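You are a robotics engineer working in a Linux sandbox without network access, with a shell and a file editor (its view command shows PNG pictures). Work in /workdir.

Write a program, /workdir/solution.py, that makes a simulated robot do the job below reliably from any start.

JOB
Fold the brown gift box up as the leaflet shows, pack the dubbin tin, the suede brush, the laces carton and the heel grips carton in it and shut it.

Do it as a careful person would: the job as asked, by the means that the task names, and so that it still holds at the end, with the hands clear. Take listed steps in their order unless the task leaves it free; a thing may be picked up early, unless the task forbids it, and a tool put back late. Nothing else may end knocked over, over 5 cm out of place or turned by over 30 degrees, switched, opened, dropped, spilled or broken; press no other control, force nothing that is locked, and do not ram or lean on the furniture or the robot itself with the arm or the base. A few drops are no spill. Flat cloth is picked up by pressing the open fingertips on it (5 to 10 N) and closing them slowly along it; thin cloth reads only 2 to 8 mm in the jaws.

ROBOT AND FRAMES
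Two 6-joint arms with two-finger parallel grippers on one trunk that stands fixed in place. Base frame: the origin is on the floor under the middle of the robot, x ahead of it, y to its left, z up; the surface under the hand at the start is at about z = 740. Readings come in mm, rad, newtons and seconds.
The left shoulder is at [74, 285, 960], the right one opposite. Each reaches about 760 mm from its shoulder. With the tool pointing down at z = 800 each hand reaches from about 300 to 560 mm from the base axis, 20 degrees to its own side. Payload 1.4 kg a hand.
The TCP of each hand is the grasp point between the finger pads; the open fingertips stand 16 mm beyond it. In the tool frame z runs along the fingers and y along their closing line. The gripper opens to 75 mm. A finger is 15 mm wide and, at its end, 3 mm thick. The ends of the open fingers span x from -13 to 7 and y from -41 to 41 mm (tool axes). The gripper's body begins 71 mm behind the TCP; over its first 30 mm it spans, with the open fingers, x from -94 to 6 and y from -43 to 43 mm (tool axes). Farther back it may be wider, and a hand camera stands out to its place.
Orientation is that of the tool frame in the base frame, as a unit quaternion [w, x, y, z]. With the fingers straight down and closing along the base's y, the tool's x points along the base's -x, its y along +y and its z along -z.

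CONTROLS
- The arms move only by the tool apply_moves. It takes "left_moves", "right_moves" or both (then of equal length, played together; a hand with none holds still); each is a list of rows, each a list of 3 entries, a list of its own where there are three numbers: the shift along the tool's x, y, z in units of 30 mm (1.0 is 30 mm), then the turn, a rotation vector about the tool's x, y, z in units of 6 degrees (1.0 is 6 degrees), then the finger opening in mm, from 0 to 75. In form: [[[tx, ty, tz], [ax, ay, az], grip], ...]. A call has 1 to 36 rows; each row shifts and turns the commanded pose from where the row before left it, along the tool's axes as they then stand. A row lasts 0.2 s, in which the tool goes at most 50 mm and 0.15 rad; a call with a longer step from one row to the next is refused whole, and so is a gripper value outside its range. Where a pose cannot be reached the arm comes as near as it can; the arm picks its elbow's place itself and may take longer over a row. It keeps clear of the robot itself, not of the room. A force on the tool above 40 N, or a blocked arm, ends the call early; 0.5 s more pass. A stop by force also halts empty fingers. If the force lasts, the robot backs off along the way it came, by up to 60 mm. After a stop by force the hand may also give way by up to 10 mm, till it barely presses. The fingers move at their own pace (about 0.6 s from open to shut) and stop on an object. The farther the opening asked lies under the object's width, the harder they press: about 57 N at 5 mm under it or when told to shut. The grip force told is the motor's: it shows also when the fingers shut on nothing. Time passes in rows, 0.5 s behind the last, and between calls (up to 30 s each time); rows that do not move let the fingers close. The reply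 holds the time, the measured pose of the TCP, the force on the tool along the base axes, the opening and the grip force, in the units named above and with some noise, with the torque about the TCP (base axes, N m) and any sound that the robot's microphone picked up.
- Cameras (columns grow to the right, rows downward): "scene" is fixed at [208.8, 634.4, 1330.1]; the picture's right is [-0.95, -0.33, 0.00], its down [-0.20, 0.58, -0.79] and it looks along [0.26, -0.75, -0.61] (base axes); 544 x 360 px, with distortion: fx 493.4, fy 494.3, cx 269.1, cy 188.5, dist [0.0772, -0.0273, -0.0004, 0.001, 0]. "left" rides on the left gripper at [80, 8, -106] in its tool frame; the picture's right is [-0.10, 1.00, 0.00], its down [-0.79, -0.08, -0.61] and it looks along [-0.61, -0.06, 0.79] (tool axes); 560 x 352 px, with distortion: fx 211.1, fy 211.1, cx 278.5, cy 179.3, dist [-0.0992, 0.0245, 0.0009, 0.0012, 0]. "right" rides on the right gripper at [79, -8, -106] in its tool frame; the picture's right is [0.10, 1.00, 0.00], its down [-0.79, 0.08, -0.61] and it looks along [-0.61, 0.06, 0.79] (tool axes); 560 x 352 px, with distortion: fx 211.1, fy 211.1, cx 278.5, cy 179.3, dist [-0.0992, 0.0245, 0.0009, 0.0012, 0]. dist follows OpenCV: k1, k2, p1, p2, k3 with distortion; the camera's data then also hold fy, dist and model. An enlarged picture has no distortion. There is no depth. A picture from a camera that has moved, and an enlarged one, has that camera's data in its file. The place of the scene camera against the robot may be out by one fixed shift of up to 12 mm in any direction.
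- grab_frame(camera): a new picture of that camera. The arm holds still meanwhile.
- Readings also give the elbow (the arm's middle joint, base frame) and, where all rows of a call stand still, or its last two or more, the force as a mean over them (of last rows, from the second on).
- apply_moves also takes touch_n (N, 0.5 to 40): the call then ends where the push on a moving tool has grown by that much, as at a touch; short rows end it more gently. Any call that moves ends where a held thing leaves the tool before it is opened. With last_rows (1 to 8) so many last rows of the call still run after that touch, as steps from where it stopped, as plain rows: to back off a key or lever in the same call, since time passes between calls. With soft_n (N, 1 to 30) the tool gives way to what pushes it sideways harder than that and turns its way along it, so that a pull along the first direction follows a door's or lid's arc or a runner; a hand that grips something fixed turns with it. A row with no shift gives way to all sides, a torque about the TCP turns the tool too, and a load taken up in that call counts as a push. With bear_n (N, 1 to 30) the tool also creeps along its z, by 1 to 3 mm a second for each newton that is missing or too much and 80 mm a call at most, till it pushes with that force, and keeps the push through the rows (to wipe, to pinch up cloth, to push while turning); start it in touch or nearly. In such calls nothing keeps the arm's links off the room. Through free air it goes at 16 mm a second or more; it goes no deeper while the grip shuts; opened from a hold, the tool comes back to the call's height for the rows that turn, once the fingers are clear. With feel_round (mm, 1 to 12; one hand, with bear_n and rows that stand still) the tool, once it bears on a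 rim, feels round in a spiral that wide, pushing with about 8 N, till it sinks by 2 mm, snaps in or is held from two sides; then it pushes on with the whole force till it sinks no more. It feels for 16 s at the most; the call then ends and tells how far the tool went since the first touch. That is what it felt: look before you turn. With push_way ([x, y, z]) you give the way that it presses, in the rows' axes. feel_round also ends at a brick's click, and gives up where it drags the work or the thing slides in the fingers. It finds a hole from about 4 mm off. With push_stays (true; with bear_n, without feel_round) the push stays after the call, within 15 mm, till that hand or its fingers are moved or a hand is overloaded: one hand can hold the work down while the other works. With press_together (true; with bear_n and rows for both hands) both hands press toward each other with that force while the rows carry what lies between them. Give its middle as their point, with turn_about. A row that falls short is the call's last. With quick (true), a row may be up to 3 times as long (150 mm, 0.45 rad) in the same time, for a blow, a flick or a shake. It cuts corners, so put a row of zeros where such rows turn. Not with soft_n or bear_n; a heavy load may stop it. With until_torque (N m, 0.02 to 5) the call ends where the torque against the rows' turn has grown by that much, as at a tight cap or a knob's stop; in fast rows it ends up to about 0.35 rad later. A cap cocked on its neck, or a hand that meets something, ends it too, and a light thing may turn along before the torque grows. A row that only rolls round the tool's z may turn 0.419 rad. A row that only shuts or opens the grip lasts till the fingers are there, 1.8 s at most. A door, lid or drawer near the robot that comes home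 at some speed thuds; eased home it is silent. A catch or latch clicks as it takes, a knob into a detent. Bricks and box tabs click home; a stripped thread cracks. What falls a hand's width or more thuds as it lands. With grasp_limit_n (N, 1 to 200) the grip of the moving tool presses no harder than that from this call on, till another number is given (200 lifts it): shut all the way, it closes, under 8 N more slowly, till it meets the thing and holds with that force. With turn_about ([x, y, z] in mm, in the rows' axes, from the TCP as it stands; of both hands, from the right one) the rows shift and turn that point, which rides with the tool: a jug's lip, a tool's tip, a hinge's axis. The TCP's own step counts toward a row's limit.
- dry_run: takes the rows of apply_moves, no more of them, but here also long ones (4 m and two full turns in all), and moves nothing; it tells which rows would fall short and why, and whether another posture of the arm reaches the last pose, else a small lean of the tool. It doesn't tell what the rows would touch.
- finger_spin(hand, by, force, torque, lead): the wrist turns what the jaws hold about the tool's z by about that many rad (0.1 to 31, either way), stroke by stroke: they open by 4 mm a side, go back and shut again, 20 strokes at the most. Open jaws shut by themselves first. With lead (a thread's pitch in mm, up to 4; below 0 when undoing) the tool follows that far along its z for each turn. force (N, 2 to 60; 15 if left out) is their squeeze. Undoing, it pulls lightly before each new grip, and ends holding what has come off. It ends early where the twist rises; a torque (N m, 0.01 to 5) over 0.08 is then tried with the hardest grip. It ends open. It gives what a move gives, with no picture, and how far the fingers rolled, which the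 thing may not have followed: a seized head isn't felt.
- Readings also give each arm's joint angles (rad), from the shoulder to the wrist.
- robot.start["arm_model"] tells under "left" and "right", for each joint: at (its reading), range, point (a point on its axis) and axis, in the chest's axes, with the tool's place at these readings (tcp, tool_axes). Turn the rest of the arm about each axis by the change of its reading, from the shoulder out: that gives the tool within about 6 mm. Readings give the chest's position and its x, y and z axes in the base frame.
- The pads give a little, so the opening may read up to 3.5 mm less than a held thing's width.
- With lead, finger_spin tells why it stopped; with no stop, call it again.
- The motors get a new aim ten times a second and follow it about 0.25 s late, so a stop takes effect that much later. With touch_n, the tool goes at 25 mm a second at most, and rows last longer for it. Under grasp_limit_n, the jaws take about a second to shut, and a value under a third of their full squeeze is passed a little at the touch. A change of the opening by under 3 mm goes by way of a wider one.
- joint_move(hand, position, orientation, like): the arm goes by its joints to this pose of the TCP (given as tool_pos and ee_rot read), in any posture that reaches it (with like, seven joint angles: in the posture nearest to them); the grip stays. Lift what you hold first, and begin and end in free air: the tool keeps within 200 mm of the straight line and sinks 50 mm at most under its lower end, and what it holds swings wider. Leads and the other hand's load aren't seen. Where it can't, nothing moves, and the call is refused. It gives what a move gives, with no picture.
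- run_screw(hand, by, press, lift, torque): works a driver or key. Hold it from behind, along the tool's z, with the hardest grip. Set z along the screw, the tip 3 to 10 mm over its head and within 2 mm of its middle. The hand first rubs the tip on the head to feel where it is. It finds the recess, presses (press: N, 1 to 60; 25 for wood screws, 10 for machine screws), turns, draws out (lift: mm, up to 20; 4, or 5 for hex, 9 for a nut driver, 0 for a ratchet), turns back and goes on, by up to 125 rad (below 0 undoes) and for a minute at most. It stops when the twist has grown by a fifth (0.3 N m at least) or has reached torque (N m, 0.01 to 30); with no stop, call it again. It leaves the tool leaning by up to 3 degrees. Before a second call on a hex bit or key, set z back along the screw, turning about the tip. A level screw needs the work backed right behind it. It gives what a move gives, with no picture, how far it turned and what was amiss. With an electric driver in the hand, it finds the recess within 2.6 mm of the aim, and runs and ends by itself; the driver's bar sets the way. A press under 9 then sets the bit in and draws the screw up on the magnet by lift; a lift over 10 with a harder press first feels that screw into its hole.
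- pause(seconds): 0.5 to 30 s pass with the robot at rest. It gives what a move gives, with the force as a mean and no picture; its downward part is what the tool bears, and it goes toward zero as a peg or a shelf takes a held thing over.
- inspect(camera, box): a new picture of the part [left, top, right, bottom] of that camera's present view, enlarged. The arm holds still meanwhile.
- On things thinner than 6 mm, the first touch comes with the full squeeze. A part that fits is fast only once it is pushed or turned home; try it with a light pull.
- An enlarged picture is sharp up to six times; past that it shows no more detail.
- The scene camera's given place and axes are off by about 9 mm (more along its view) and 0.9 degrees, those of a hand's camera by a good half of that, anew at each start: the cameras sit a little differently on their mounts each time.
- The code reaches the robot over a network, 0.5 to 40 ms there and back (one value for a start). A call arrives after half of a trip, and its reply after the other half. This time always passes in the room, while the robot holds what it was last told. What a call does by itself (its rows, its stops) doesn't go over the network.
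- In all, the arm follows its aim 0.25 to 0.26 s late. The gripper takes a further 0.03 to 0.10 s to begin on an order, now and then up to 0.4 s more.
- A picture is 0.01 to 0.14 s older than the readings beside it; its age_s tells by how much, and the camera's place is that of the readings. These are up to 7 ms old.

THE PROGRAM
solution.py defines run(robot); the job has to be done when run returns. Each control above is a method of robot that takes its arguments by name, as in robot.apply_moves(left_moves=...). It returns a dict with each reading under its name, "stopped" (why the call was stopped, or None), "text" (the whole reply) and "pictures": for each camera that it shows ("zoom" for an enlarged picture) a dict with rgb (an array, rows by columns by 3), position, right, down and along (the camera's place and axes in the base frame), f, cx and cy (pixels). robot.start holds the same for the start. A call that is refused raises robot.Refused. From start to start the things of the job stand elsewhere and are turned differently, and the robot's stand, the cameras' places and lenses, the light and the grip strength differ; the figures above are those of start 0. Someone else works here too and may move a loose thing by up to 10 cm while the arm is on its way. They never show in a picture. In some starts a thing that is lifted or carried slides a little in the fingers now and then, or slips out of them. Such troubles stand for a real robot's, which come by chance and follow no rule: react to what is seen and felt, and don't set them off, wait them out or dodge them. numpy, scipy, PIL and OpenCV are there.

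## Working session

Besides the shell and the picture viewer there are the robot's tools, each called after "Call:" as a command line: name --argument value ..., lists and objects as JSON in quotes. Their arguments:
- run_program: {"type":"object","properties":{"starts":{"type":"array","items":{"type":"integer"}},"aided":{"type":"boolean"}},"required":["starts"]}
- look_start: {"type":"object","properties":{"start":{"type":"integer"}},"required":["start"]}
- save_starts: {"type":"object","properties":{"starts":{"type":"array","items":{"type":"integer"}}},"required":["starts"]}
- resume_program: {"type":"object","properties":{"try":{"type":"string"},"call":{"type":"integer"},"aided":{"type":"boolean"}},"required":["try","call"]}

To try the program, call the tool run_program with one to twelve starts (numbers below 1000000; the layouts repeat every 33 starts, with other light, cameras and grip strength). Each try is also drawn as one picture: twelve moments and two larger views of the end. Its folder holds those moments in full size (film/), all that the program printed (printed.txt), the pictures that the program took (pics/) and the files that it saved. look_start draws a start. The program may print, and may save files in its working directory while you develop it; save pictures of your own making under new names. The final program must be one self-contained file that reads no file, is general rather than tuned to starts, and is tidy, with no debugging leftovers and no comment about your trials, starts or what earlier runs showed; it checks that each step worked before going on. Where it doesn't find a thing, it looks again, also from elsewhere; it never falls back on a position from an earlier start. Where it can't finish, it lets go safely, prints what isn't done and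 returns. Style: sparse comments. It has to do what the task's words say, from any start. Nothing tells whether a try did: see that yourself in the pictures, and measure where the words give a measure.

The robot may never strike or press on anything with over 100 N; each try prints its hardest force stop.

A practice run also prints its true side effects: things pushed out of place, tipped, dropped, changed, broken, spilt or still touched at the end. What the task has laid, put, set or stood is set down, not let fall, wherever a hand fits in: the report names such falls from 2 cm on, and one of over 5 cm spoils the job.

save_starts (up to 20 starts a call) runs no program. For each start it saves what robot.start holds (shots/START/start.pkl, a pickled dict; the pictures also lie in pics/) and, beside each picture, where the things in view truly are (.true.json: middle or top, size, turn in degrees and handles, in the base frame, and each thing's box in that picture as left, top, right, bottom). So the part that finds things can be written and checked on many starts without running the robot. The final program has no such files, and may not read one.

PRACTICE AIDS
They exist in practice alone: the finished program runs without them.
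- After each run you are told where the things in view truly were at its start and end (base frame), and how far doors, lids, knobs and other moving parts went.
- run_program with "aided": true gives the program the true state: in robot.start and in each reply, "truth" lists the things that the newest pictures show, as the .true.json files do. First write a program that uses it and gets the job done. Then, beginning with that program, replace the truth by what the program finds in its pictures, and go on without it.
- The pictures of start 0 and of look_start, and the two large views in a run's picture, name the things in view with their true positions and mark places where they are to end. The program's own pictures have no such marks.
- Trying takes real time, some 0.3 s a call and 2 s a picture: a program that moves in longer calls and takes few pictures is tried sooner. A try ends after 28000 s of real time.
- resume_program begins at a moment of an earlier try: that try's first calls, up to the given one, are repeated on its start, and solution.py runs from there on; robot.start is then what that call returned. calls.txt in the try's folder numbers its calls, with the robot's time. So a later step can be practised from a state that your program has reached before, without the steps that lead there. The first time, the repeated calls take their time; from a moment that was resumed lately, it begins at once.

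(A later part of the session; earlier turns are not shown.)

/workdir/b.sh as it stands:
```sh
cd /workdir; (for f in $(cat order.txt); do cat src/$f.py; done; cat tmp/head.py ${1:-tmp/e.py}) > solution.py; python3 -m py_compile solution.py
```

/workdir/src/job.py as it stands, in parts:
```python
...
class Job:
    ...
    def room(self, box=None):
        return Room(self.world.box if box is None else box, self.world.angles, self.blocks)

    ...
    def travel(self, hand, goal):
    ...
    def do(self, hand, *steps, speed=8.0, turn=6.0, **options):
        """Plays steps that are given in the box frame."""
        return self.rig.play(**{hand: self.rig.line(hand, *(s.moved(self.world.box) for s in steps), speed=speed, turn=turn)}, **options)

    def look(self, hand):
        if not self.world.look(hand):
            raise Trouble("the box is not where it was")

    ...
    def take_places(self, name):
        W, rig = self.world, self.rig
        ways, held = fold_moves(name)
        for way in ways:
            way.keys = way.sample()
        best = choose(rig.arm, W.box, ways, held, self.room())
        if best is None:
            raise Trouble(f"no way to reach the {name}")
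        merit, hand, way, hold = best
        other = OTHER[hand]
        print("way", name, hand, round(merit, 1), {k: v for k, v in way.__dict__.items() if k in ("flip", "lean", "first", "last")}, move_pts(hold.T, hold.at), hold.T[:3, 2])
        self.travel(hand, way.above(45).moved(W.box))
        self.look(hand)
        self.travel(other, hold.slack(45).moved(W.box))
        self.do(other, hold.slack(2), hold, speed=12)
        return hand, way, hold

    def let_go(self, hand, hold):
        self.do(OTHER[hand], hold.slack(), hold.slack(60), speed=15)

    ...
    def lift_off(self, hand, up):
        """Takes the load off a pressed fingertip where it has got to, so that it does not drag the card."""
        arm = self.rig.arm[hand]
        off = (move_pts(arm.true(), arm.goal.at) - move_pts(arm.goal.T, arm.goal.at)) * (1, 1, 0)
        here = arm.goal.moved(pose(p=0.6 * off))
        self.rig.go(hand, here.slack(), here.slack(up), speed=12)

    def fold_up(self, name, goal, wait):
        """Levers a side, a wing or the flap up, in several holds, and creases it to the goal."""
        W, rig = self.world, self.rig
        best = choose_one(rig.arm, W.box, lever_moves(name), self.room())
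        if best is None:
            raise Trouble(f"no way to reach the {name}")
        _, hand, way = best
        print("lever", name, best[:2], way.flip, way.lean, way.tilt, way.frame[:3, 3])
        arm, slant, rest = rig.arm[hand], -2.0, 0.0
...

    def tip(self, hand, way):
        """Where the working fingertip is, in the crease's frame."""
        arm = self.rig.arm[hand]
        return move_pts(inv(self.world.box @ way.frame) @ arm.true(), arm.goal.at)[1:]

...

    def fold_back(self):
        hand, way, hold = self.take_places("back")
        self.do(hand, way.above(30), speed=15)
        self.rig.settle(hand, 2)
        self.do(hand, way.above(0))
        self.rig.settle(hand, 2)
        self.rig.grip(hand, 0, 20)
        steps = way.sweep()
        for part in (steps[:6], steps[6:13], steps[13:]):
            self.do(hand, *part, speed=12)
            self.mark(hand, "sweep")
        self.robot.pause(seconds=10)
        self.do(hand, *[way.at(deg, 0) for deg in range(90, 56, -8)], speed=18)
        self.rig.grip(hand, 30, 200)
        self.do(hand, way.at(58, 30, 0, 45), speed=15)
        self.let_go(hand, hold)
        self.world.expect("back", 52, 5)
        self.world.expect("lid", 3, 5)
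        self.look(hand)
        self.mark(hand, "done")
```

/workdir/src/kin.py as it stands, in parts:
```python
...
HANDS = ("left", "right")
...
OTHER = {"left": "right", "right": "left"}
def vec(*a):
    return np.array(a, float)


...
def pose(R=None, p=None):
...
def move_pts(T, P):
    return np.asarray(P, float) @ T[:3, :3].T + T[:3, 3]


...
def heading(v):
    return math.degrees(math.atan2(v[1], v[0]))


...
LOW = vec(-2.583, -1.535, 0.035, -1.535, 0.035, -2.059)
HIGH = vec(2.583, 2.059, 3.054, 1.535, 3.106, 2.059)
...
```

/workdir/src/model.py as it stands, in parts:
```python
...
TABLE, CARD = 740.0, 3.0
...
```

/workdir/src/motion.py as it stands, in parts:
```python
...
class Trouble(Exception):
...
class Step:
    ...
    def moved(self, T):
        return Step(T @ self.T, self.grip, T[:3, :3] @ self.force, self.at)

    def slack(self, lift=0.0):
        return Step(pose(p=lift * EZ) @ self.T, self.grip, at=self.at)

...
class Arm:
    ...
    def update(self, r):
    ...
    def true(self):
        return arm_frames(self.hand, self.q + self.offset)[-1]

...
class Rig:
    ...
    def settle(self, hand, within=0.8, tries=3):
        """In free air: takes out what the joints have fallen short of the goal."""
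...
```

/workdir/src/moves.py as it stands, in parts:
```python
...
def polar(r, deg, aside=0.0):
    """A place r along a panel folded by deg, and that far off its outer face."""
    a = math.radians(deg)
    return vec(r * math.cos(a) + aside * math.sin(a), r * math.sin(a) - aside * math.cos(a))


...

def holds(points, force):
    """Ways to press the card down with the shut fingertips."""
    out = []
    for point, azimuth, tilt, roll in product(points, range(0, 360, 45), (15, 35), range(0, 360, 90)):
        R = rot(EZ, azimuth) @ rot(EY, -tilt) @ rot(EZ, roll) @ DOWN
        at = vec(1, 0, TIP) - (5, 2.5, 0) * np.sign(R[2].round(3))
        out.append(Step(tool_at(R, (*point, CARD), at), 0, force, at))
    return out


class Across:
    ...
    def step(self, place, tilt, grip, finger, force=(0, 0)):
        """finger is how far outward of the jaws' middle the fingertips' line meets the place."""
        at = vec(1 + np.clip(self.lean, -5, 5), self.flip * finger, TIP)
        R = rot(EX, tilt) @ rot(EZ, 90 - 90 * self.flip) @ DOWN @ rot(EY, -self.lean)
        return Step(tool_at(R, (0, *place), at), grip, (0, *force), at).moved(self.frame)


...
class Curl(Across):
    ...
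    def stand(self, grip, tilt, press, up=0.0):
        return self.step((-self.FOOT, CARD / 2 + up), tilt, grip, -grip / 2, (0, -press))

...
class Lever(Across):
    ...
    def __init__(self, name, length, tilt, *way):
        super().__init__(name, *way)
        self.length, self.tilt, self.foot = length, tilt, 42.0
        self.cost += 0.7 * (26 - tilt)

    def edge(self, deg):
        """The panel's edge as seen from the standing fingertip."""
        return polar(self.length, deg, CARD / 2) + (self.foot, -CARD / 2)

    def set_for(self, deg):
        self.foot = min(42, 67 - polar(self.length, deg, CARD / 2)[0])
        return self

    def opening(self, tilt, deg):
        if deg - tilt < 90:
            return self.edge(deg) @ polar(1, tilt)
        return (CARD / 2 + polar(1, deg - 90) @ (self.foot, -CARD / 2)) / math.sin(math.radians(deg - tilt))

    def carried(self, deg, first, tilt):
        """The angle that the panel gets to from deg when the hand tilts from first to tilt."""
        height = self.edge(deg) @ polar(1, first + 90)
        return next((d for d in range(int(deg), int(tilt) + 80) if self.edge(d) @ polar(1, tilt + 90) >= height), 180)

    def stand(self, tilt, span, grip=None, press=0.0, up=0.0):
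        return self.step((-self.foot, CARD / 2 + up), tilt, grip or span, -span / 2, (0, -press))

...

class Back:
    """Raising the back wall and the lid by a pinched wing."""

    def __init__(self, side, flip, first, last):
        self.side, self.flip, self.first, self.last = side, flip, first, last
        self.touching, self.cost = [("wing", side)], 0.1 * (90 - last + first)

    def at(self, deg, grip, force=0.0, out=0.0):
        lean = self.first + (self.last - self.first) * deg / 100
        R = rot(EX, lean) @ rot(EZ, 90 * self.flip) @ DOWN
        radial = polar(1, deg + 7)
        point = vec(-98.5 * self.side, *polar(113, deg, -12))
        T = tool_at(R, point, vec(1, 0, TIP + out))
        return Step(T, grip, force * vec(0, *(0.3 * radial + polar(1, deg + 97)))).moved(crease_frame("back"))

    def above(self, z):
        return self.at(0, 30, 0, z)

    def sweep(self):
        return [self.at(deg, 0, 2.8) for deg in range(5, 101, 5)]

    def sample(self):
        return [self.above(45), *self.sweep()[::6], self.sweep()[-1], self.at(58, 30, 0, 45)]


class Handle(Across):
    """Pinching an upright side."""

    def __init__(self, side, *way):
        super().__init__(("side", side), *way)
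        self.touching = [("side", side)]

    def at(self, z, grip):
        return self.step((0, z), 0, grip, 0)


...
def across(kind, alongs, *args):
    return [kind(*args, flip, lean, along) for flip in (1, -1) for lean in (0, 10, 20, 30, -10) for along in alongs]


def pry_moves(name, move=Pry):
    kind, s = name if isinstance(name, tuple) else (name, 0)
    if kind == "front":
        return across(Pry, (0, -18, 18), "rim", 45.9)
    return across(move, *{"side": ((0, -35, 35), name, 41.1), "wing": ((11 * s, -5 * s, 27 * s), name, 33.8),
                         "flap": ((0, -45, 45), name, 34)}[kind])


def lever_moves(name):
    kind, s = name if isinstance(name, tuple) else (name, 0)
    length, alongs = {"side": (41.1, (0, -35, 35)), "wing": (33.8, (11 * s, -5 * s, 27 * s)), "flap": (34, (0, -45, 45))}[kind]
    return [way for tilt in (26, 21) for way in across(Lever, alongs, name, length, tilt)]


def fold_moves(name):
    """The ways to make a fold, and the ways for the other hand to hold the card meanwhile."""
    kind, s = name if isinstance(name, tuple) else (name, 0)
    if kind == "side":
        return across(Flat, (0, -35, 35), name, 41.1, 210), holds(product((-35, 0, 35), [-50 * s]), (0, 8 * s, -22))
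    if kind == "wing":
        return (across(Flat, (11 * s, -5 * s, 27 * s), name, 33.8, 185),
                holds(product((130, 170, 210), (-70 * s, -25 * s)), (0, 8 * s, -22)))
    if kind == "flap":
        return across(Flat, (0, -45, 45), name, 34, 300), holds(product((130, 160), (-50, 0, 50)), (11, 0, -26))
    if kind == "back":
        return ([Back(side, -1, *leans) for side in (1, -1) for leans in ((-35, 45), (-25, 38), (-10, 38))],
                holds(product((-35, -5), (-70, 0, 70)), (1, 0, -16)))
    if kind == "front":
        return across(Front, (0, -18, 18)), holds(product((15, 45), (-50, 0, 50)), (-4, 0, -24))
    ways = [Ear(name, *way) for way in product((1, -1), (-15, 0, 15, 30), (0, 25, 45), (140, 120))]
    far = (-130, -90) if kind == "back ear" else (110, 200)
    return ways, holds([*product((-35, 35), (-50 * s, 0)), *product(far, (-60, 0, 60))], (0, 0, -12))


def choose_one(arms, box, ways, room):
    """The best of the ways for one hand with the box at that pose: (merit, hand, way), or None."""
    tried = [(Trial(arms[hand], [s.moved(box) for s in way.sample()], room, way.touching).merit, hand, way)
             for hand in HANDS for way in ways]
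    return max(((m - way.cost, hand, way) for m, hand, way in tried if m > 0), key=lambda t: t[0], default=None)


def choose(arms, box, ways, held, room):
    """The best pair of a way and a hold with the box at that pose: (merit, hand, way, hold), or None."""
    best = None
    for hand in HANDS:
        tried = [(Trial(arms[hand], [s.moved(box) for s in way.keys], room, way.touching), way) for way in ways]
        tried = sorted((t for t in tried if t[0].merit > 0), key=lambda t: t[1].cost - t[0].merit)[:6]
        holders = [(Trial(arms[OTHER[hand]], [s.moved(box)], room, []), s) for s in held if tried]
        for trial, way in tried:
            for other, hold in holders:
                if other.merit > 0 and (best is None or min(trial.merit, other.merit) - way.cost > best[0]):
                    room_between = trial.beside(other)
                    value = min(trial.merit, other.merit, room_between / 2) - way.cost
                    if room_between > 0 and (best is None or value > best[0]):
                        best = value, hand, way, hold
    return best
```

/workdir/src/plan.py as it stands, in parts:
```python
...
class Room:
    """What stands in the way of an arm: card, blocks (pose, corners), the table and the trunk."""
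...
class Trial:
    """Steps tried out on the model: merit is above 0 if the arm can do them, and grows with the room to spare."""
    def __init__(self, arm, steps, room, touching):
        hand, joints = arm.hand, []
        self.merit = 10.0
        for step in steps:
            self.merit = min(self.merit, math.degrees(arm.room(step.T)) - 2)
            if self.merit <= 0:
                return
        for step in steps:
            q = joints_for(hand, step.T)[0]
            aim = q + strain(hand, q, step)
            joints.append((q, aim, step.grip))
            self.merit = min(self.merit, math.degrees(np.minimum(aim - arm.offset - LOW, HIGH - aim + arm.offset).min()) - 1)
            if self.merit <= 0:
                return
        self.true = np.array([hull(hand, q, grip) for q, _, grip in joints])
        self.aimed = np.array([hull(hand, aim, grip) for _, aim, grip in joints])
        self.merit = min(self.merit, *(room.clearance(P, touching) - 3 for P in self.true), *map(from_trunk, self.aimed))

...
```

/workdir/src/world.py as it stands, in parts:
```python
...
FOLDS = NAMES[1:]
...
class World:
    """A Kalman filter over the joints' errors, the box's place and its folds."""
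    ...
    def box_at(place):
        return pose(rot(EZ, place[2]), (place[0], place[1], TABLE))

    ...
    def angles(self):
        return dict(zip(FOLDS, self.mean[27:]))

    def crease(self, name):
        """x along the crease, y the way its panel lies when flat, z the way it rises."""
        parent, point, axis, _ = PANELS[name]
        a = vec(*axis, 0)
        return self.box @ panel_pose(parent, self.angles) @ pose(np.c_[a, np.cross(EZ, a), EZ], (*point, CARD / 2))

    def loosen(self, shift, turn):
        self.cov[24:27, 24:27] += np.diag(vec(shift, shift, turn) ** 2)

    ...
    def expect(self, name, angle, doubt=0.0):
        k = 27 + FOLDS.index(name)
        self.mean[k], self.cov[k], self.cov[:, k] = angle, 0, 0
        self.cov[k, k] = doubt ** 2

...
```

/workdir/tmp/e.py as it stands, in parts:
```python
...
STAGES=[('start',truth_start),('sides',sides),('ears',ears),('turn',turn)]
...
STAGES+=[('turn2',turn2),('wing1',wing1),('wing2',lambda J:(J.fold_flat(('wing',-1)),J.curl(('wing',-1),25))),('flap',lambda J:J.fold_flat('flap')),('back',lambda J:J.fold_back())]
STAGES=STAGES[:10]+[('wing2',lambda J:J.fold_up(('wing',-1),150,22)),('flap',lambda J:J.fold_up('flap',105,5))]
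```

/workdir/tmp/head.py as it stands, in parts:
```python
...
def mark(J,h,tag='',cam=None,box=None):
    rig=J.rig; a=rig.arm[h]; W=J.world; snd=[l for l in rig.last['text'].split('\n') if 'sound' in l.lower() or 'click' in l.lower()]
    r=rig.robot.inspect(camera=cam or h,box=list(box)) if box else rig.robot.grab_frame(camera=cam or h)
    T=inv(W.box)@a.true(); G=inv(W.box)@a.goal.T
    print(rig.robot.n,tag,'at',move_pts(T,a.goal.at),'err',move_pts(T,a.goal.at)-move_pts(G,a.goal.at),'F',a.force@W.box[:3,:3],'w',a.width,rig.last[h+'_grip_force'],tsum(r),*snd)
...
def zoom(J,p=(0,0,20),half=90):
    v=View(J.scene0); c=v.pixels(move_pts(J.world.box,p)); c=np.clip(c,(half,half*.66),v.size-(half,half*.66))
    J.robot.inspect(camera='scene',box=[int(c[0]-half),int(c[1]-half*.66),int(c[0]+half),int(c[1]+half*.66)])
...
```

View /workdir/tmp/m.png

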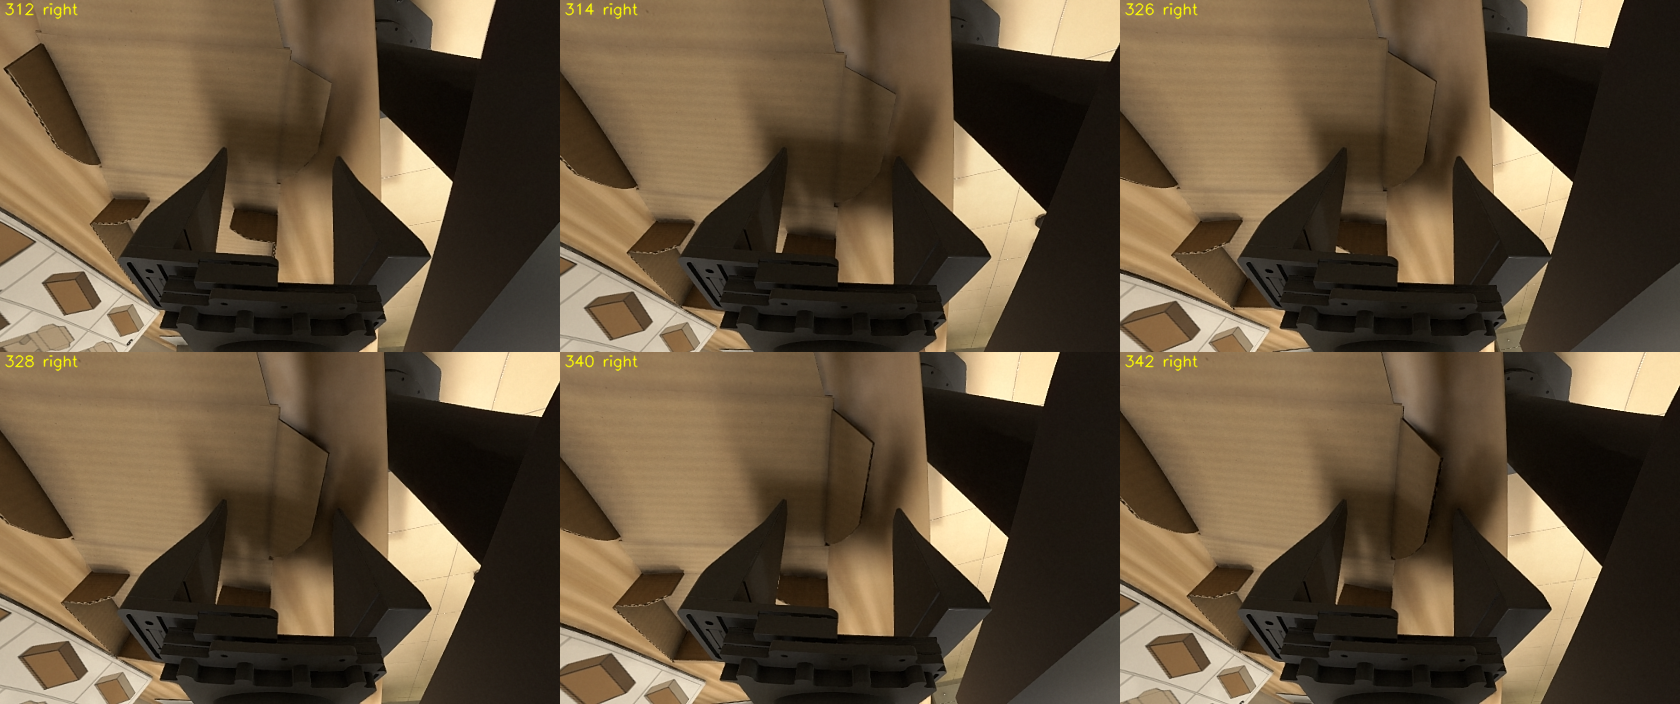

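```bash
cd /workdir && python3 - <<'E'
p='/workdir/src/job.py'; s=open(p).read()
a=s.index('    def fold_up(self'); b=s.index('    def tip(self, hand, way):')
s=s[:a]+'''    def lever(self, hand, way, rest, slant, goal, wait):
        """One hold on a panel that stands at rest degrees. Tells how the fingertips slid if it was missed."""
        rig, arm, flat = self.rig, self.rig.arm[hand], rest < 8
        first, press, low = (slant, 11, 0) if flat else (0, 24, way.edge(rest)[1] / 2)
        self.do(hand, way.stand(first, 75, up=17 + low), speed=12)
        if flat:
            self.look(hand)
        self.do(hand, way.stand(first, 75, up=8 + low), speed=5)
        rig.settle(hand, 1.0)
        self.do(hand, way.stand(first, 75), way.stand(first, 75, press=press), speed=4)
        before, meets = arm.true()[:3, 3], way.opening(first, rest)
        self.do(hand, *[way.stand(first, 75 if flat else meets, meets - 26, press)] * 5, grasp_limit_n=10)
        span, outward = arm.width, (arm.true()[:3, 3] - before) @ (self.world.box @ way.frame)[:3, 1]
        print("   rest", round(rest), "foot", round(way.foot), "slant", slant, "span", round(span - meets, 1), "outward", round(outward, 1), rig.last[hand + "_grip_force"])
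        if span < meets - 22:
            self.do(hand, *[way.stand(first, 75, press=press / 2)] * 3, grasp_limit_n=200)
            return outward
        way.foot += min(span + 2.5 - meets, 0) if flat else 0
        shut = way.opening(way.tilt, goal if way.foot > 35 else min(goal, 105))
        tilts = [*np.arange(first + 2, way.tilt, 3.5), *[way.tilt] * 5]
        steps = [way.stand(t, max(way.opening(t, min(way.carried(rest, first, t), goal)) - 3, shut), shut, 26) for t in tilts]
        if flat:
            self.do(hand, way.stand(first, span, span - 6, 24), *steps[:4], grasp_limit_n=15)
        self.do(hand, *steps[4 * flat:], grasp_limit_n=way.squeeze)
        print("   most", way.carried(rest, first, way.tilt), "w", round(arm.width, 1), "shut", round(shut, 1))
        self.mark(hand, "tipped")
        if way.foot > 35 and arm.width < way.opening(way.tilt, min(goal, 108)) + 2:
            self.do(hand, *[way.stand(way.tilt, shut, press=26)] * 4, grasp_limit_n=200)
            self.mark(hand, "curled")
        else:
            wait = 4
        self.robot.pause(seconds=wait)
        self.do(hand, *[way.stand(t, w, press=22) for t, w in zip(np.linspace(way.tilt, 4, 6), np.linspace(min(arm.width + 8, 75), 75, 6))],
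                grasp_limit_n=200)
        return 0

    def fold_up(self, name, least, goal, wait):
        """Levers a side, a wing or the flap up, hold by hold, till it stays at the least angle."""
        W, slant = self.world, -2.0
        best = choose_one(self.rig.arm, W.box, lever_moves(name), self.room())
        if best is None:
            raise Trouble(f"no way to reach the {name}")
        _, hand, way = best
        print("lever", name, best[:2], way.flip, way.lean, way.tilt, way.frame[:3, 3])
        self.rest(OTHER[hand])
        self.travel(hand, way.set_for(0).stand(slant, 75, up=55).moved(W.box))
        for _ in range(12):
            self.look(hand)
            rest = W.angles[name]
            if rest > least:
                return
            outward = self.lever(hand, way.set_for(rest), rest, slant, goal, wait)
            self.lift_off(hand, 55)
            W.loosen(3, 1.5)
            W.expect(name, 0.57 * (min(way.carried(rest, 0, way.tilt), goal) - 9), 8)
            slant += 2 if outward > 0 else -1.7
        raise Trouble(f"the {name} does not come up")

'''+s[b:]
open(p,'w').write(s)
p='/workdir/src/moves.py'; s=open(p).read()
s=s.replace('''        self.cost += 0.7 * (26 - tilt)
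''','''        self.squeeze = 12 if name == "flap" else 10
        self.cost += 0.7 * (26 - tilt)
''')
open(p,'w').write(s)
p='/workdir/tmp/e.py'; s=open(p).read()
s=s.replace("fold_up(('wing',-1),150,22)","fold_up(('wing',-1),84,150,22)").replace("fold_up('flap',105,5)","fold_up('flap',48,105,5)")
open(p,'w').write(s)
E
sh b.sh
```

```text
(no output)
```

Call:
resume_program --try "056_start4" --call 310 --aided true

```text
start 4: the program ran to its end; ended at 704 s after 78 calls; force stops 0; side effects: none; picture: runs/059_start4/film.png
truly, at the start (base frame, mm): brown gift box middle [369.0, -44.0, 741.0], turned -91.0 degrees; dubbin tin middle [432.0, 230.0, 751.0], turned 20.0 degrees; brown gift box inside top [370.0, -44.0, 743.0], turned -91.0 degrees; suede brush middle [327.0, 188.0, 753.0], turned 8.0 degrees; laces carton middle [494.0, -262.0, 749.0], turned 38.0 degrees; heel grips carton middle [277.0, -295.0, 749.0], turned 24.0 degrees; brown gift box right front ear middle [275.0, -165.0, 741.0], turned to -0.0 degrees (shut 90.0, open 0.0); brown gift box right side middle [366.0, -168.0, 741.0], turned to 0.0 degrees (shut 90.0, open 0.0); brown gift box front wall middle [279.0, -43.0, 741.0], turned to -0.0 degrees (shut 90.0, open 0.0); brown gift box wall top middle [255.0, -42.0, 741.0], turned to -0.0 degrees (shut 90.0, open 0.0); brown gift box inner wall middle [230.0, -41.0, 741.0], turned to 0.0 degrees (shut 90.0, open 0.0); brown gift box left front ear middle [280.0, 80.0, 741.0], turned to -0.0 degrees (shut 90.0, open 0.0); brown gift box right back ear middle [455.0, -169.0, 741.0], turned to 0.0 degrees (shut 90.0, open 0.0); brown gift box left side middle [371.0, 79.0, 741.0], turned to 0.0 degrees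 (shut 90.0, open 0.0); brown gift box back wall middle [458.0, -46.0, 741.0], turned to -0.0 degrees (shut 90.0, open 0.0); brown gift box left back ear middle [460.0, 77.0, 741.0], turned to 0.0 degrees (shut 90.0, open 0.0)
truly, at the end (base frame, mm): brown gift box middle [434.0, -6.0, 742.0], turned 158.0 degrees; dubbin tin middle [432.0, 230.0, 751.0], turned 20.0 degrees; brown gift box inside top [433.0, -7.0, 743.0], turned 158.0 degrees; suede brush middle [327.0, 188.0, 753.0], turned 8.0 degrees; laces carton middle [446.0, -321.0, 749.0], turned 80.0 degrees; heel grips carton middle [277.0, -295.0, 749.0], turned 24.0 degrees; brown gift box lid flap middle [343.0, -234.0, 756.0], turned to 54.3 degrees (shut 90.0, open 0.0); brown gift box lid middle [370.0, -166.0, 741.0], turned to 0.0 degrees (shut 90.0, open 0.0); brown gift box right lid wing middle [277.0, -132.0, 757.0], turned to 84.3 degrees (shut 90.0, open 0.0); brown gift box left lid wing middle [458.0, -205.0, 758.0], turned to 93.3 degrees (shut 90.0, open 0.0); skate wheel middle [292.0, 377.0, 776.0], turned 0.0 degrees; brown gift box back wall middle [401.0, -88.0, 742.0], turned to -0.0 degrees (shut 90.0, open 0.0); brown gift box right back ear middle [337.0, -39.0, 763.0], turned to 83.5 degrees (shut 90.0, open 0.0); thumb nut middle [373.0, 362.0, 756.0], turned -90.0 degrees; brown gift box left back ear middle [481.0, -97.0, 763.0], turned to 83.1 degrees (shut 90.0, open 0.0); skate wheel middle [292.0, 457.0, 776.0], turned 0.0 degrees
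truly, parts that move: brown gift box right front ear turns from 90 (shut) to 0 (open) degrees: -0 at the start, -0 to -0 on the way, -0 at the end; brown gift box right side turns from 90 (shut) to 0 (open) degrees: 0 at the start, 0 to 89.7 on the way, 89.6 at the end; brown gift box front wall turns from 90 (shut) to 0 (open) degrees: -0 at the start, -0 to -0 on the way, -0 at the end; brown gift box wall top turns from 90 (shut) to 0 (open) degrees: -0 at the start, -0 to -0 on the way, -0 at the end; brown gift box inner wall turns from 90 (shut) to 0 (open) degrees: 0 at the start, 0 to 0 on the way, 0 at the end; brown gift box left front ear turns from 90 (shut) to 0 (open) degrees: -0 at the start, -0 to -0 on the way, -0 at the end; brown gift box right back ear turns from 90 (shut) to 0 (open) degrees: 0 at the start, 0 to 83.6 on the way, 83.5 at the end; brown gift box left side turns from 90 (shut) to 0 (open) degrees: 0 at the start, 0 to 89.7 on the way, 89.7 at the end
resumed wing1 310
lever ('wing', -1) (9.9, 'right') 1 0 26 [168.  -97.    1.5]
312 look right True q=0.42 n=141 box[437, 0, 742]y248t0 Rbe=84 Rs=90 Lw=93 Lbe=83
314 look right False q=0.33 n=120 box[437, 0, 742]y248t0 Rbe=84 Rs=90 Lw=93 Lbe=83
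   rest 0 foot 33 slant -2.0 span -1.8 outward -1.7 8.4
   most 56 w 55.9 shut 37.1
323 tipped at [173.7 -68.2  -0.7] err [ 5.7 -4.4 -3.7] F [ 3.3 -2.9 23.6] w 55.9 6.7 box[435, 0, 742]y248t0 Rw=58 Rbe=84 Rs=90 Lw=93 Lbe=83
327 look right True q=0.40 n=123 box[435, 0, 742]y248t0 Rw=30 Rbe=84 Rs=90 Lw=93
   rest 30 foot 37 slant -3.7 span -2.1 outward -5.6 11.2
   most 100 w 24.1 shut 22.6
336 tipped at [169.1 -53.8  -4.5] err [ 1.1  6.  -7.5] F [ 1.6 -1.9 23.8] w 24.1 0.5 box[435, 0, 742]y248t0 Rw=138 Rbe=84 Lw=93 Rs=90 Lbe=83
338 curled at [170.4 -59.6  -1.2] err [ 2.4  0.3 -4.2] F [ 1.9 -4.9 25.3] w 22.5 0.0 box[435, 0, 742]y248t0 Rw=142 Rbe=84 Lw=93 Rs=90 Lbe=83
342 look right True q=0.39 n=124 box[435, 0, 742]y248t0 Rw=84 Rbe=84 Rs=90 Lw=93 Lbe=83
CKPT wing2 call 343
lever flap (10.0, 'right') -1 0 26 [235.5   0.    1.5]
345 look right True q=0.43 n=159 box[435, 0, 742]y248t0 Lw=93 Rw=84 Rbe=84 Lbe=83
347 look right True q=0.44 n=140 box[435, 0, 742]y248t0 Lw=93 Rw=84 Rbe=84 Lbe=83
   rest 0 foot 33 slant -2.0 span -4.1 outward -0.4 7.9
   most 54 w 34.2 shut 35.6
356 tipped at [201.7  -2.   -3.5] err [-2.3 -2.  -6.5] F [ 2.3 -3.1 23.8] w 34.2 0.0 box[434, -5, 742]y248t0 flap=11 Rw=84 Lw=93 Rbe=84 Lbe=83
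360 look right True q=0.50 n=156 box[434, -5, 742]y248t0 flap=11 Rw=84 Lw=93 Rbe=84 Lbe=83
   rest 11 foot 33 slant -3.7 span -4.8 outward -4.6 9.3
   most 64 w 50.6 shut 37.3
368 tipped at [206.4  -3.3  -1.4] err [ 4.2 -3.3 -4.4] F [ 2.1 -1.1 23.6] w 50.6 7.9 box[434, -5, 742]y248t0 flap=61 Rw=84 Lw=93 Rbe=84 Lbe=83
372 look right True q=0.53 n=137 box[434, -5, 742]y248t0 flap=31 Rw=84 Lw=93 Rbe=84 Lbe=83
   rest 31 foot 37 slant -5.4 span -5.5 outward -6.5 10.0
   most 99 w 40.7 shut 40.5
381 tipped at [202.2  -3.3  -1.6] err [ 3.7 -3.3 -4.6] F [ 3.1 -2.5 24.7] w 40.7 0.0 box[434, -6, 742]y248t0 flap=94 Rw=84 Lw=93 Rbe=84 Lbe=83
383 curled at [202.5  -3.2  -1.7] err [ 3.9 -3.2 -4.7] F [ 3.1 -3.1 25.1] w 40.5 0.1 box[434, -6, 742]y248t0 flap=94 Rw=84 Lw=93 Rbe=84 Lbe=83
387 look right True q=0.47 n=138 box[434, -6, 742]y248t0 flap=54 Rw=84 Lw=93 Rbe=84 Lbe=83
CKPT flap call 388
```

```bash
cd /workdir
python3 - <<'E'
p='/workdir/src/moves.py'; s=open(p).read()
a=s.index('class Back:'); b=s.index('class Handle(Across):')
s=s[:a]+'''class Back(Across):
    """Raising the back wall and the lid, with a fingertip low on the flap's outer face."""

    def __init__(self, *way):
        super().__init__("back", *way)
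        self.touching, self.rest = ["back", "lid", "flap"], 0.0

    def at(self, r, deg, inward=0.0, onward=0.0):
        return self.step(polar(r, deg, -4), min(0.2 * deg - 42, -25), 60, 30, polar(-inward, deg, -onward))

    def above(self, z):
        return self.step(polar(199, self.rest, -4) + (0, z), -42, 60, 30)

    def sweep(self):
        return [self.at(190, self.rest - 0.5), self.at(172, self.rest - 0.3, 5),
                *[self.at(172, deg, 5, 2.2) for deg in np.arange(103, self.rest, -4)[::-1]]]

    def back(self):
        return [self.at(170, 95, 2, 1), *[self.at(r, deg) for r, deg in ((170, 85), (172, 72), (176, 60), (190, 48), (205, 50))]]

    def sample(self):
        return [self.above(30), *self.sweep()[1::6], self.sweep()[-1], self.back()[-1]]


'''+s[b:]
a=s.index('    if kind == "side":\n        return across(Flat'); b=s.index('    if kind == "front":\n        return across(Front')
s=s[:a]+'''    if kind == "back":
        return across(Back, (0, -40, 40)), holds(product((0, 25), (-50, 0, 50)), (3, 0, -20))
'''+s[b:]
s=s.replace('def choose(arms, box, ways, held, room):','def choose(arms, box, ways, held, room, later=None):')
s=s.replace("room, []), s) for s in held if tried]","later or room, []), s) for s in held if tried]")
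open(p,'w').write(s)
p='/workdir/src/plan.py'; s=open(p).read()
s=s.replace('''            self.merit = min(self.merit, math.degrees(np.minimum(aim - arm.offset - LOW, HIGH - aim + arm.offset).min()) - 1)
''','''            self.merit = min(self.merit, math.degrees(np.minimum(aim - arm.offset - LOW, HIGH - aim + arm.offset).min()) - 1,
                             2 * (23 - math.degrees(abs(aim - q).max())))
''')
open(p,'w').write(s)
p='/workdir/src/job.py'; s=open(p).read()
s=s.replace("best = choose(rig.arm, W.box, ways, held, self.room())",'''later = Room(W.box, {**W.angles, "back": 92, "lid": 14}, self.blocks) if name == "back" else None
        best = choose(rig.arm, W.box, ways, held, self.room(), later)''')
a=s.index('    def fold_back(self):')
s=s[:a]+'''    def fold_back(self):
        hand, way, hold = self.take_places("back")
        self.do(hand, way.above(12), speed=10)
        self.rig.settle(hand, 1.5)
        steps = way.sweep()
        for part in (steps[:2], steps[2:8], steps[8:15], steps[15:22], steps[22:]):
            self.do(hand, *part, speed=7)
            self.mark(hand, "sweep")
        self.robot.pause(seconds=15)
        self.do(hand, *way.back(), speed=15)
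        self.let_go(hand, hold)
        self.world.expect("back", 52, 5)
        self.world.expect("lid", 3, 5)
        self.look(hand)
        self.mark(hand, "done")
'''
open(p,'w').write(s)
E
echo "STAGES+=[('back',lambda J:J.fold_back())]" >> tmp/e.py; sh b.sh
cat > tmp/t.py <<'E'
from lib import *
class A(Arm):
    def __init__(s,h): s.hand=h; s.offset=np.zeros(6)
arms={h:A(h) for h in HANDS}
ang={n:90. for n in FOLDS}; ang.update(back=0,lid=0,flap=55)
ways,held=fold_moves('back')
for w in ways: w.keys=w.sample()
for p in [(434,-6,-112),(400,0,-90),(430,-40,-100),(400,40,-70),(400,60,-45)]:
    B=World.box_at(p); b=choose(arms,B,ways,held,Room(B,ang,[]),Room(B,{**ang,'back':92,'lid':14},[]))
    print(p,b and (b[:2],b[2].flip,b[2].lean,move_pts(b[3].T,b[3].at),b[3].T[:3,2]))
E
./py tmp/t.py
```

```text
(434, -6, -112) ((np.float64(0.4474305689412297), 'right'), -1, 0, array([ 25., -50.,   3.]), array([ 0.4,  0.4, -0.8]))
(400, 0, -90) ((np.float64(0.44743056894146416), 'right'), -1, 0, array([ 25., -50.,   3.]), array([ 0.4,  0.4, -0.8]))
(430, -40, -100) ((np.float64(0.4474305689414677), 'right'), -1, 0, array([ 25., -50.,   3.]), array([ 0.4,  0.4, -0.8]))
(400, 40, -70) ((np.float64(-0.33226024330461623), 'right'), -1, 20, array([0., 0., 3.]), array([ 0.6,  0. , -0.8]))
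(400, 60, -45) None
```

```bash
cd /workdir && cat >> tmp/t.py <<'E'
B=World.box_at((434,-6,-112)); room=Room(B,ang,[]); later=Room(B,{**ang,'back':92,'lid':14},[])
print([(w.flip,w.lean,round(Trial(arms['right'],[s.moved(B) for s in w.keys],room,w.touching).merit,1)) for w in ways[::3]])
for s in held:
    m=Trial(arms['left'],[s.moved(B)],later,[]).merit
    if m>0: print(round(m,1),round(Trial(arms['left'],[s.moved(B)],room,[]).merit,1),move_pts(s.T,s.at),s.T[:3,2],s.T[:3,0])
E
./py tmp/t.py | tail -n +6
```

```text
[(1, 0, -45.9), (1, 10, -58.3), (1, 20, -58.6), (1, 30, -49.4), (1, -10, -33.9), (-1, 0, 10.0), (-1, 10, 10.0), (-1, 20, 10.0), (-1, 30, np.float64(-17.6)), (-1, -10, 10.0)]
0.3 0.3 [  0. -50.   3.] [ 0.6  0.  -0.8] [-0. -1. -0.]
4.2 10.0 [0. 0. 3.] [ 0.6  0.  -0.8] [-0.8  0.  -0.6]
0.3 0.3 [0. 0. 3.] [ 0.6  0.  -0.8] [-0. -1. -0.]
0.9 0.9 [ 25. -50.   3.] [ 0.6  0.  -0.8] [-0. -1. -0.]
1.2 1.2 [ 25. -50.   3.] [ 0.4  0.4 -0.8] [ 0.7 -0.7 -0. ]
```

```bash
cd /workdir && python3 - <<'E'
p='/workdir/src/moves.py'; s=open(p).read()
s=s.replace("def holds(points, force):","def holds(points, force, tilts=(15, 35)):").replace("range(0, 360, 45), (15, 35), range","range(0, 360, 45), tilts, range")
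s=s.replace("holds(product((0, 25), (-50, 0, 50)), (3, 0, -20))","holds(product((-12, 3), (-40, 0, 40)), (3, 0, -20), (22, 32))")
open(p,'w').write(s)
E
./py tmp/t.py | head -5; sh b.sh
```

```text
(434, -6, -112) ((np.float64(2.1607583717640226), 'right'), -1, 0, array([3., 0., 3.]), array([ 0.5,  0. , -0.8]))
(400, 0, -90) ((np.float64(5.775142941971592), 'right'), -1, 0, array([-12.,  40.,   3.]), array([ 0.4,  0. , -0.9]))
(430, -40, -100) ((np.float64(5.457042815984338), 'right'), -1, 0, array([3., 0., 3.]), array([ 0.5,  0. , -0.8]))
(400, 40, -70) ((np.float64(5.575142941971592), 'right'), -1, 10, array([-12.,  40.,   3.]), array([ 0.4,  0. , -0.9]))
(400, 60, -45) None
```

Call:
resume_program --try "059_start4" --call 388 --aided true

```text
start 4: the program ran to its end; ended at 754 s after 24 calls; force stops 0; side effects: none; picture: runs/060_start4/film.png
truly, at the start (base frame, mm): brown gift box middle [369.0, -44.0, 741.0], turned -91.0 degrees; dubbin tin middle [432.0, 230.0, 751.0], turned 20.0 degrees; brown gift box inside top [370.0, -44.0, 743.0], turned -91.0 degrees; suede brush middle [327.0, 188.0, 753.0], turned 8.0 degrees; laces carton middle [494.0, -262.0, 749.0], turned 38.0 degrees; heel grips carton middle [277.0, -295.0, 749.0], turned 24.0 degrees; brown gift box right front ear middle [275.0, -165.0, 741.0], turned to -0.0 degrees (shut 90.0, open 0.0); brown gift box right side middle [366.0, -168.0, 741.0], turned to 0.0 degrees (shut 90.0, open 0.0); brown gift box front wall middle [279.0, -43.0, 741.0], turned to -0.0 degrees (shut 90.0, open 0.0); brown gift box wall top middle [255.0, -42.0, 741.0], turned to -0.0 degrees (shut 90.0, open 0.0); brown gift box inner wall middle [230.0, -41.0, 741.0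], turned to 0.0 degrees (shut 90.0, open 0.0); brown gift box left front ear middle [280.0, 80.0, 741.0], turned to -0.0 degrees (shut 90.0, open 0.0); brown gift box right back ear middle [455.0, -169.0, 741.0], turned to 0.0 degrees (shut 90.0, open 0.0); brown gift box left side middle [371.0, 79.0, 741.0], turned to 0.0 degrees (shut 90.0, open 0.0); brown gift box back wall middle [458.0, -46.0, 741.0], turned to -0.0 degrees (shut 90.0, open 0.0); brown gift box left back ear middle [460.0, 77.0, 741.0], turned to 0.0 degrees (shut 90.0, open 0.0)
truly, at the end (base frame, mm): brown gift box middle [434.0, -7.0, 741.0], turned 158.0 degrees; dubbin tin middle [432.0, 230.0, 751.0], turned 20.0 degrees; brown gift box inside top [433.0, -8.0, 743.0], turned 158.0 degrees; suede brush middle [327.0, 188.0, 753.0], turned 8.0 degrees; laces carton middle [446.0, -321.0, 749.0], turned 80.0 degrees; heel grips carton middle [277.0, -295.0, 749.0], turned 24.0 degrees; brown gift box lid flap middle [368.0, -172.0, 882.0], turned to 54.5 degrees (shut 90.0, open 0.0); brown gift box wall top middle [457.0, 53.0, 784.0], turned to 94.0 degrees (shut 90.0, open 0.0); brown gift box inner wall middle [456.0, 50.0, 763.0], turned to 85.0 degrees (shut 90.0, open 0.0); brown gift box front wall middle [459.0, 56.0, 763.0], turned to 89.3 degrees (shut 90.0, open 0.0); brown gift box back wall middle [403.0, -83.0, 757.0], turned to 46.7 degrees (shut 90.0, open 0.0); brown gift box right side middle [339.0, 31.0, 763.0], turned to 89.6 degrees (shut 90.0, open 0.0); brown gift box right back ear middle [337.0, -40.0, 763.0], turned to 86.0 degrees (shut 90.0, open 0.0); brown gift box left side middle [528.0, -44.0, 763.0], turned to 89.6 degrees (shut 90.0, open 0.0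); brown gift box left back ear middle [481.0, -97.0, 763.0], turned to 86.0 degrees (shut 90.0, open 0.0); brown gift box right lid wing middle [294.0, -91.0, 832.0], turned to 84.3 degrees (shut 90.0, open 0.0)
truly, parts that move: brown gift box right front ear turns from 90 (shut) to 0 (open) degrees: -0 at the start, -0 to 89.5 on the way, 89.5 at the end; brown gift box right side turns from 90 (shut) to 0 (open) degrees: 0 at the start, 0 to 89.7 on the way, 89.6 at the end; brown gift box front wall turns from 90 (shut) to 0 (open) degrees: -0 at the start, -0 to 89.3 on the way, 89.3 at the end; brown gift box wall top turns from 90 (shut) to 0 (open) degrees: -0 at the start, -0 to 94.1 on the way, 94 at the end; brown gift box inner wall turns from 90 (shut) to 0 (open) degrees: 0 at the start, 0 to 85 on the way, 85 at the end; brown gift box left front ear turns from 90 (shut) to 0 (open) degrees: -0 at the start, -0 to -0 on the way, -0 at the end; brown gift box right back ear turns from 90 (shut) to 0 (open) degrees: 0 at the start, 0 to 90 on the way, 86 at the end; brown gift box left side turns from 90 (shut) to 0 (open) degrees: 0 at the start, 0 to 89.7 on the way, 89.6 at the end
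resumed flap 388
way back right 2.2 {'flip': -1, 'lean': 0} [3. 0. 3.] [ 0.5  0.  -0.8]
390 look right True q=0.37 n=171 box[434, -6, 742]y248t0 flap=54 Rw=84 Lw=93 Rbe=84
398 sweep at [237.5 -43.5   5.6] err [-2.  -3.5  1. ] F [ 6.5 -3.4  4.1] w 60.3 1.3 box[434, -6, 741]y248t0 flap=55 iw=85 fw=89 wt=94 Rw=84 Rs=90 Ls=90 Rbe=83
400 sweep at [215.5 -42.5  81. ] err [-8.8 -2.5  8.7] F [ 3.7 -1.5 -4.4] w 60.3 1.5 box[434, -6, 741]y248t0 flap=57 iw=85 fw=89 wt=94 lid=14 Rw=84 bw=16 Rs=90 Ls=90 Rbe=83
402 sweep at [167.1 -41.2 138.9] err [-5.6 -1.2  1.2] F [ 7.4 -5.   0.1] w 60.1 1.2 box[434, -6, 741]y248t0 flap=57 iw=85 fw=89 wt=94 bw=40 Rfe=90 lid=14 Rs=90 Rw=84 Ls=90
404 sweep at [ 94.3 -41.9 170.6] err [-2.1 -1.9 -0.5] F [ 6.4 -4.5  1.6] w 60.1 0.1 box[434, -6, 741]y248t0 flap=61 iw=85 fw=89 wt=94 bw=66 Rfe=90 Rs=90 Ls=90 Rbe=88 lid=14
406 sweep at [ 23.2 -42.3 169.1] err [-1.7 -2.3  0.9] F [ 6.5 -4.1  3.5] w 59.6 0.1 box[434, -6, 741]y248t0 flap=61 iw=85 fw=89 wt=94 bw=90 Rfe=90 Rs=90 Rbe=90 Ls=90 lid=14
410 look right True q=0.34 n=125 box[434, -7, 741]y248t0 wt=94 flap=54 iw=85 fw=89 bw=47 Rs=90 Rbe=86 Ls=90 Lbe=86 Rw=84
411 done at [202.8 -42.1 160.4] err [ 6.1 -2.5  0.7] F [-0.6 -1.4 -4.1] w 60.1 0.0 box[434, -7, 741]y248t0 flap=54 wt=94 iw=85 fw=89 bw=47 Rs=90 Rbe=86 Ls=90 Lbe=86 Rw=84
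CKPT back call 412
```

View /workdir/runs/060_start4/film.png

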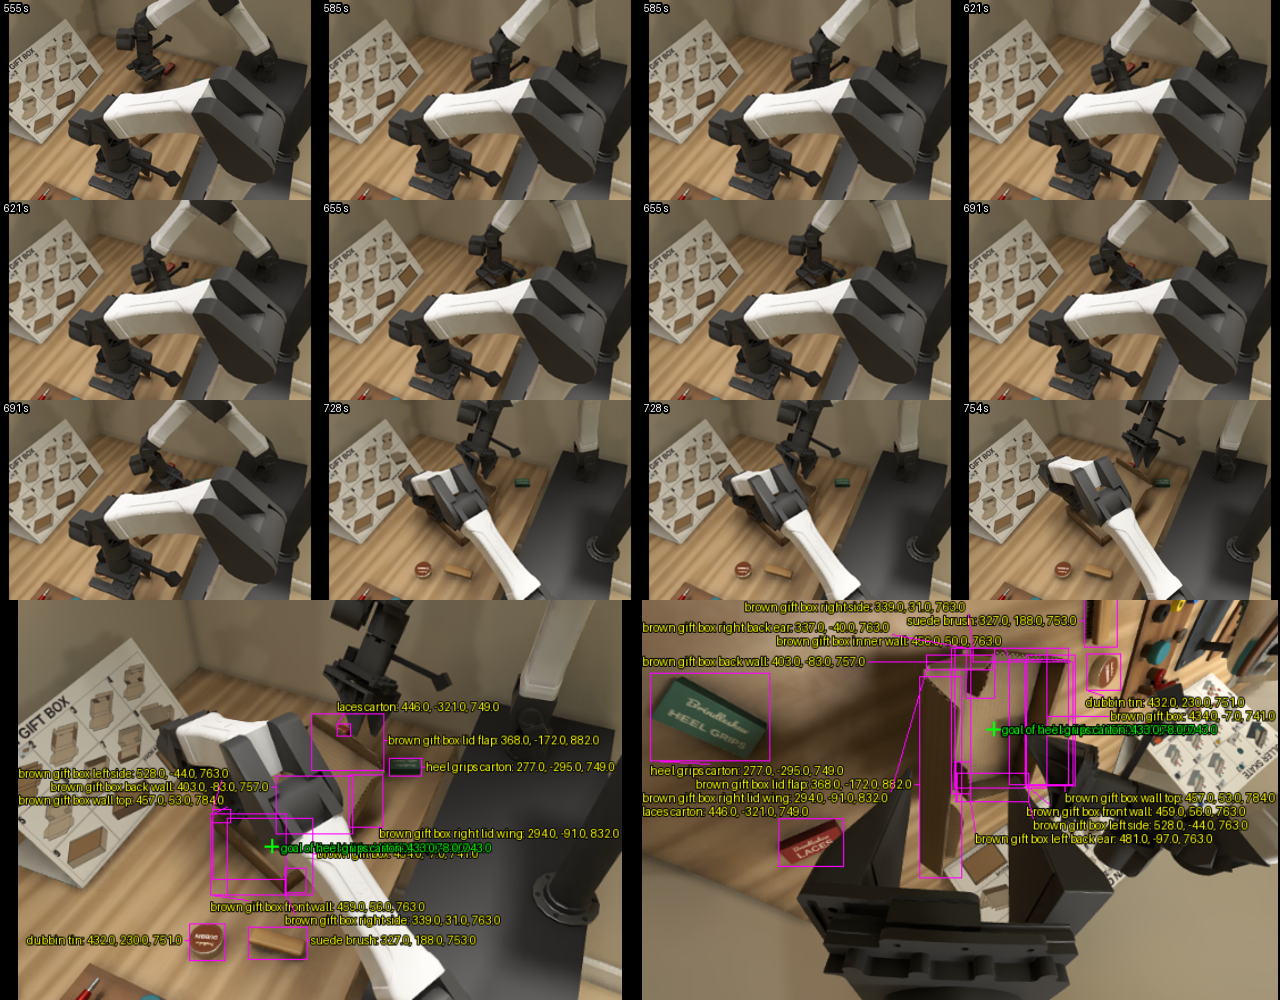

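```bash
cd /workdir && python3 - <<'E'
p='/workdir/src/moves.py'; s=open(p).read()
s=s.replace('''class Handle(Across):''','''def on_lid(deg, s, aside=CARD / 2):
    """A place on the lid when that is open by deg, in the frame of the back wall's crease."""
    return vec(0, 43) + polar(s, 180 - deg, aside)


class Shut(Across):
    """Pushing the lid over with the leading fingertip, while the other comes down behind the back wall."""

    def __init__(self, *way):
        super().__init__("back", *way)
        self.touching = FOLDS

    def lead(self, place, force=(0, 0), tilt=-50, grip=72):
        return self.step(place, tilt, grip, -grip / 2 - 1.5, force)

    def above(self, z):
        return self.lead((125 + z, 76 + z))

    def sweep(self):
        return [self.lead((90, 76)), self.lead((45, 78), (-2, 0)), self.lead((15, 81), (-3.5, -1)),
                *[self.lead(on_lid(deg, 40), polar(-8, 90 - deg) + push) for deg, push in (
                    (90, (2, -3)), (78, (0, -3)), (66, (0, -2)), (54, (-1, -1)), (42, (-2, 0)), (31, (-2, 0)), (22, (-1, 0)))]]

    def claw(self, deg, press):
        """The rear fingertip on the table, the leading one pressing on the lid."""
        foot = vec(4, -CARD / 2)
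        d = on_lid(deg, 40) - foot
        grip, tilt = np.linalg.norm(d) - 1.5, heading(d) - 180
        return self.step(foot + d * press / (press + 12), tilt, grip, grip / 2 - grip * press / (press + 12), (0, -press - 12))

    def sample(self):
        return [self.above(20), *self.sweep()[::3], self.claw(20, 8), self.claw(6, 12)]


class Tuck(Across):
    """Stopping the box at its front foot, then bending the flap in and pressing the lid home."""

    def __init__(self, *way):
        super().__init__("back", *way)
        self.touching = FOLDS

    def stop(self, up=0.0, press=0.0):
        return self.step((-139.5 - up / 2, up - CARD / 2), 32, 0, -1, (0, -press))

    def flap(self, deg, bent, off=0.0, force=0.0):
        place = on_lid(deg, 125, 0) + polar(22, 180 - deg + bent, CARD / 2 + off)
        return self.step(place, 14, 0, 3, polar(-force, 180 - deg) + (0, -0.12 * force))

    def bend(self):
        return [self.flap(20, 56, 8), self.flap(19, 56, 0, 2), self.flap(19, 68, 0, 6), self.flap(19, 82, 0, 10), self.flap(18, 96, 0, 13),
                self.flap(17, 107, 0, 14)]

    def lower(self):
        return [self.flap(deg, 90 + deg, 0, 14) for deg in (14, 11.5, 10)]

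    def top(self, up, press=0.0):
        return self.step(on_lid(0, 108) + (0, up), 8, 0, 0, (0, -press))

    def sample(self):
        return [self.stop(40), self.stop(0, 16), *self.bend()[::5], self.lower()[-1], self.top(0, 16)]


class Handle(Across):''')
open(p,'w').write(s)
E
cat >> tmp/e.py <<'E'
def pick(J,kind,hand):
    W=J.world; room=Room(W.box,{**W.angles,'back':90,'lid':90,'flap':90},J.blocks)
    ways=[(Trial(J.rig.arm[hand],[s.moved(W.box) for s in w.sample()],room,w.touching).merit-w.cost,w) for w in across(kind,(0,))]
    m,w=max(ways,key=lambda t:t[0]); print(kind.__name__,m,w.flip,w.lean); return w
def shut(J):
    W,rig=J.world,J.rig; R,L='right','left'
    a,b=pick(J,Shut,R),pick(J,Tuck,L)
    J.travel(L,b.stop(60).moved(W.box)); J.look(L)
    J.do(L,b.stop(8),speed=10); rig.settle(L); J.do(L,b.stop(),b.stop(0,16),speed=4); J.mark(L,'stop')
    J.travel(R,a.above(20).moved(W.box)); J.do(R,a.above(0)); rig.settle(R,2)
    st=a.sweep()
    for part in (st[:2],st[2:4],st[4:6],st[6:8],st[8:]):
        J.do(R,*part,speed=6); J.mark(R,'sweep')
    J.do(R,*[a.claw(20,8)]*3,speed=4); J.mark(R,'claw'); zoom(J)
    J.ways=a.flip,a.lean,b.flip,b.lean
def tuck(J):
    W,rig=J.world,J.rig; R,L='right','left'
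    a,b=Shut(*J.ways[:2],0),Tuck(*J.ways[2:],0)
    J.do(L,b.stop(),b.step((-175,30),30,0,0),b.step((-180,90),20,0,0),b.flap(20,56,25),speed=12)
    J.look(L); st=b.bend()
    J.do(L,st[0],speed=6); rig.settle(L)
    for part in (st[1:3],st[3:]):
        J.do(L,*part,part[-1],speed=4); J.mark(L,'bend')
    J.do(L,*b.lower(),speed=3); J.mark(L,'lower')
    J.do(R,*[a.claw(7,12)]*3,speed=3); J.mark(R,'follow')
    J.do(L,b.flap(11,92,2),b.flap(12,90,10),b.step((-135,85),10,0,0),b.top(38),speed=8); J.mark(L,'off')
    J.do(L,b.top(0,4),b.top(0,16),b.top(0,16),speed=6); J.mark(L,'press')
    s=a.claw(7,0); J.do(R,s.slack(),s.slack(10).moved(pose(p=(25,0,0))),a.above(0),speed=12)
    J.robot.pause(seconds=20)
    J.do(L,b.top(0),b.top(50),speed=6); J.mark(L,'done'); J.robot.pause(seconds=10); J.mark(L,'later'); zoom(J)
STAGES+=[('shut',shut),('tuck',tuck)]
E
sh b.sh
```

```text
(no output)
```

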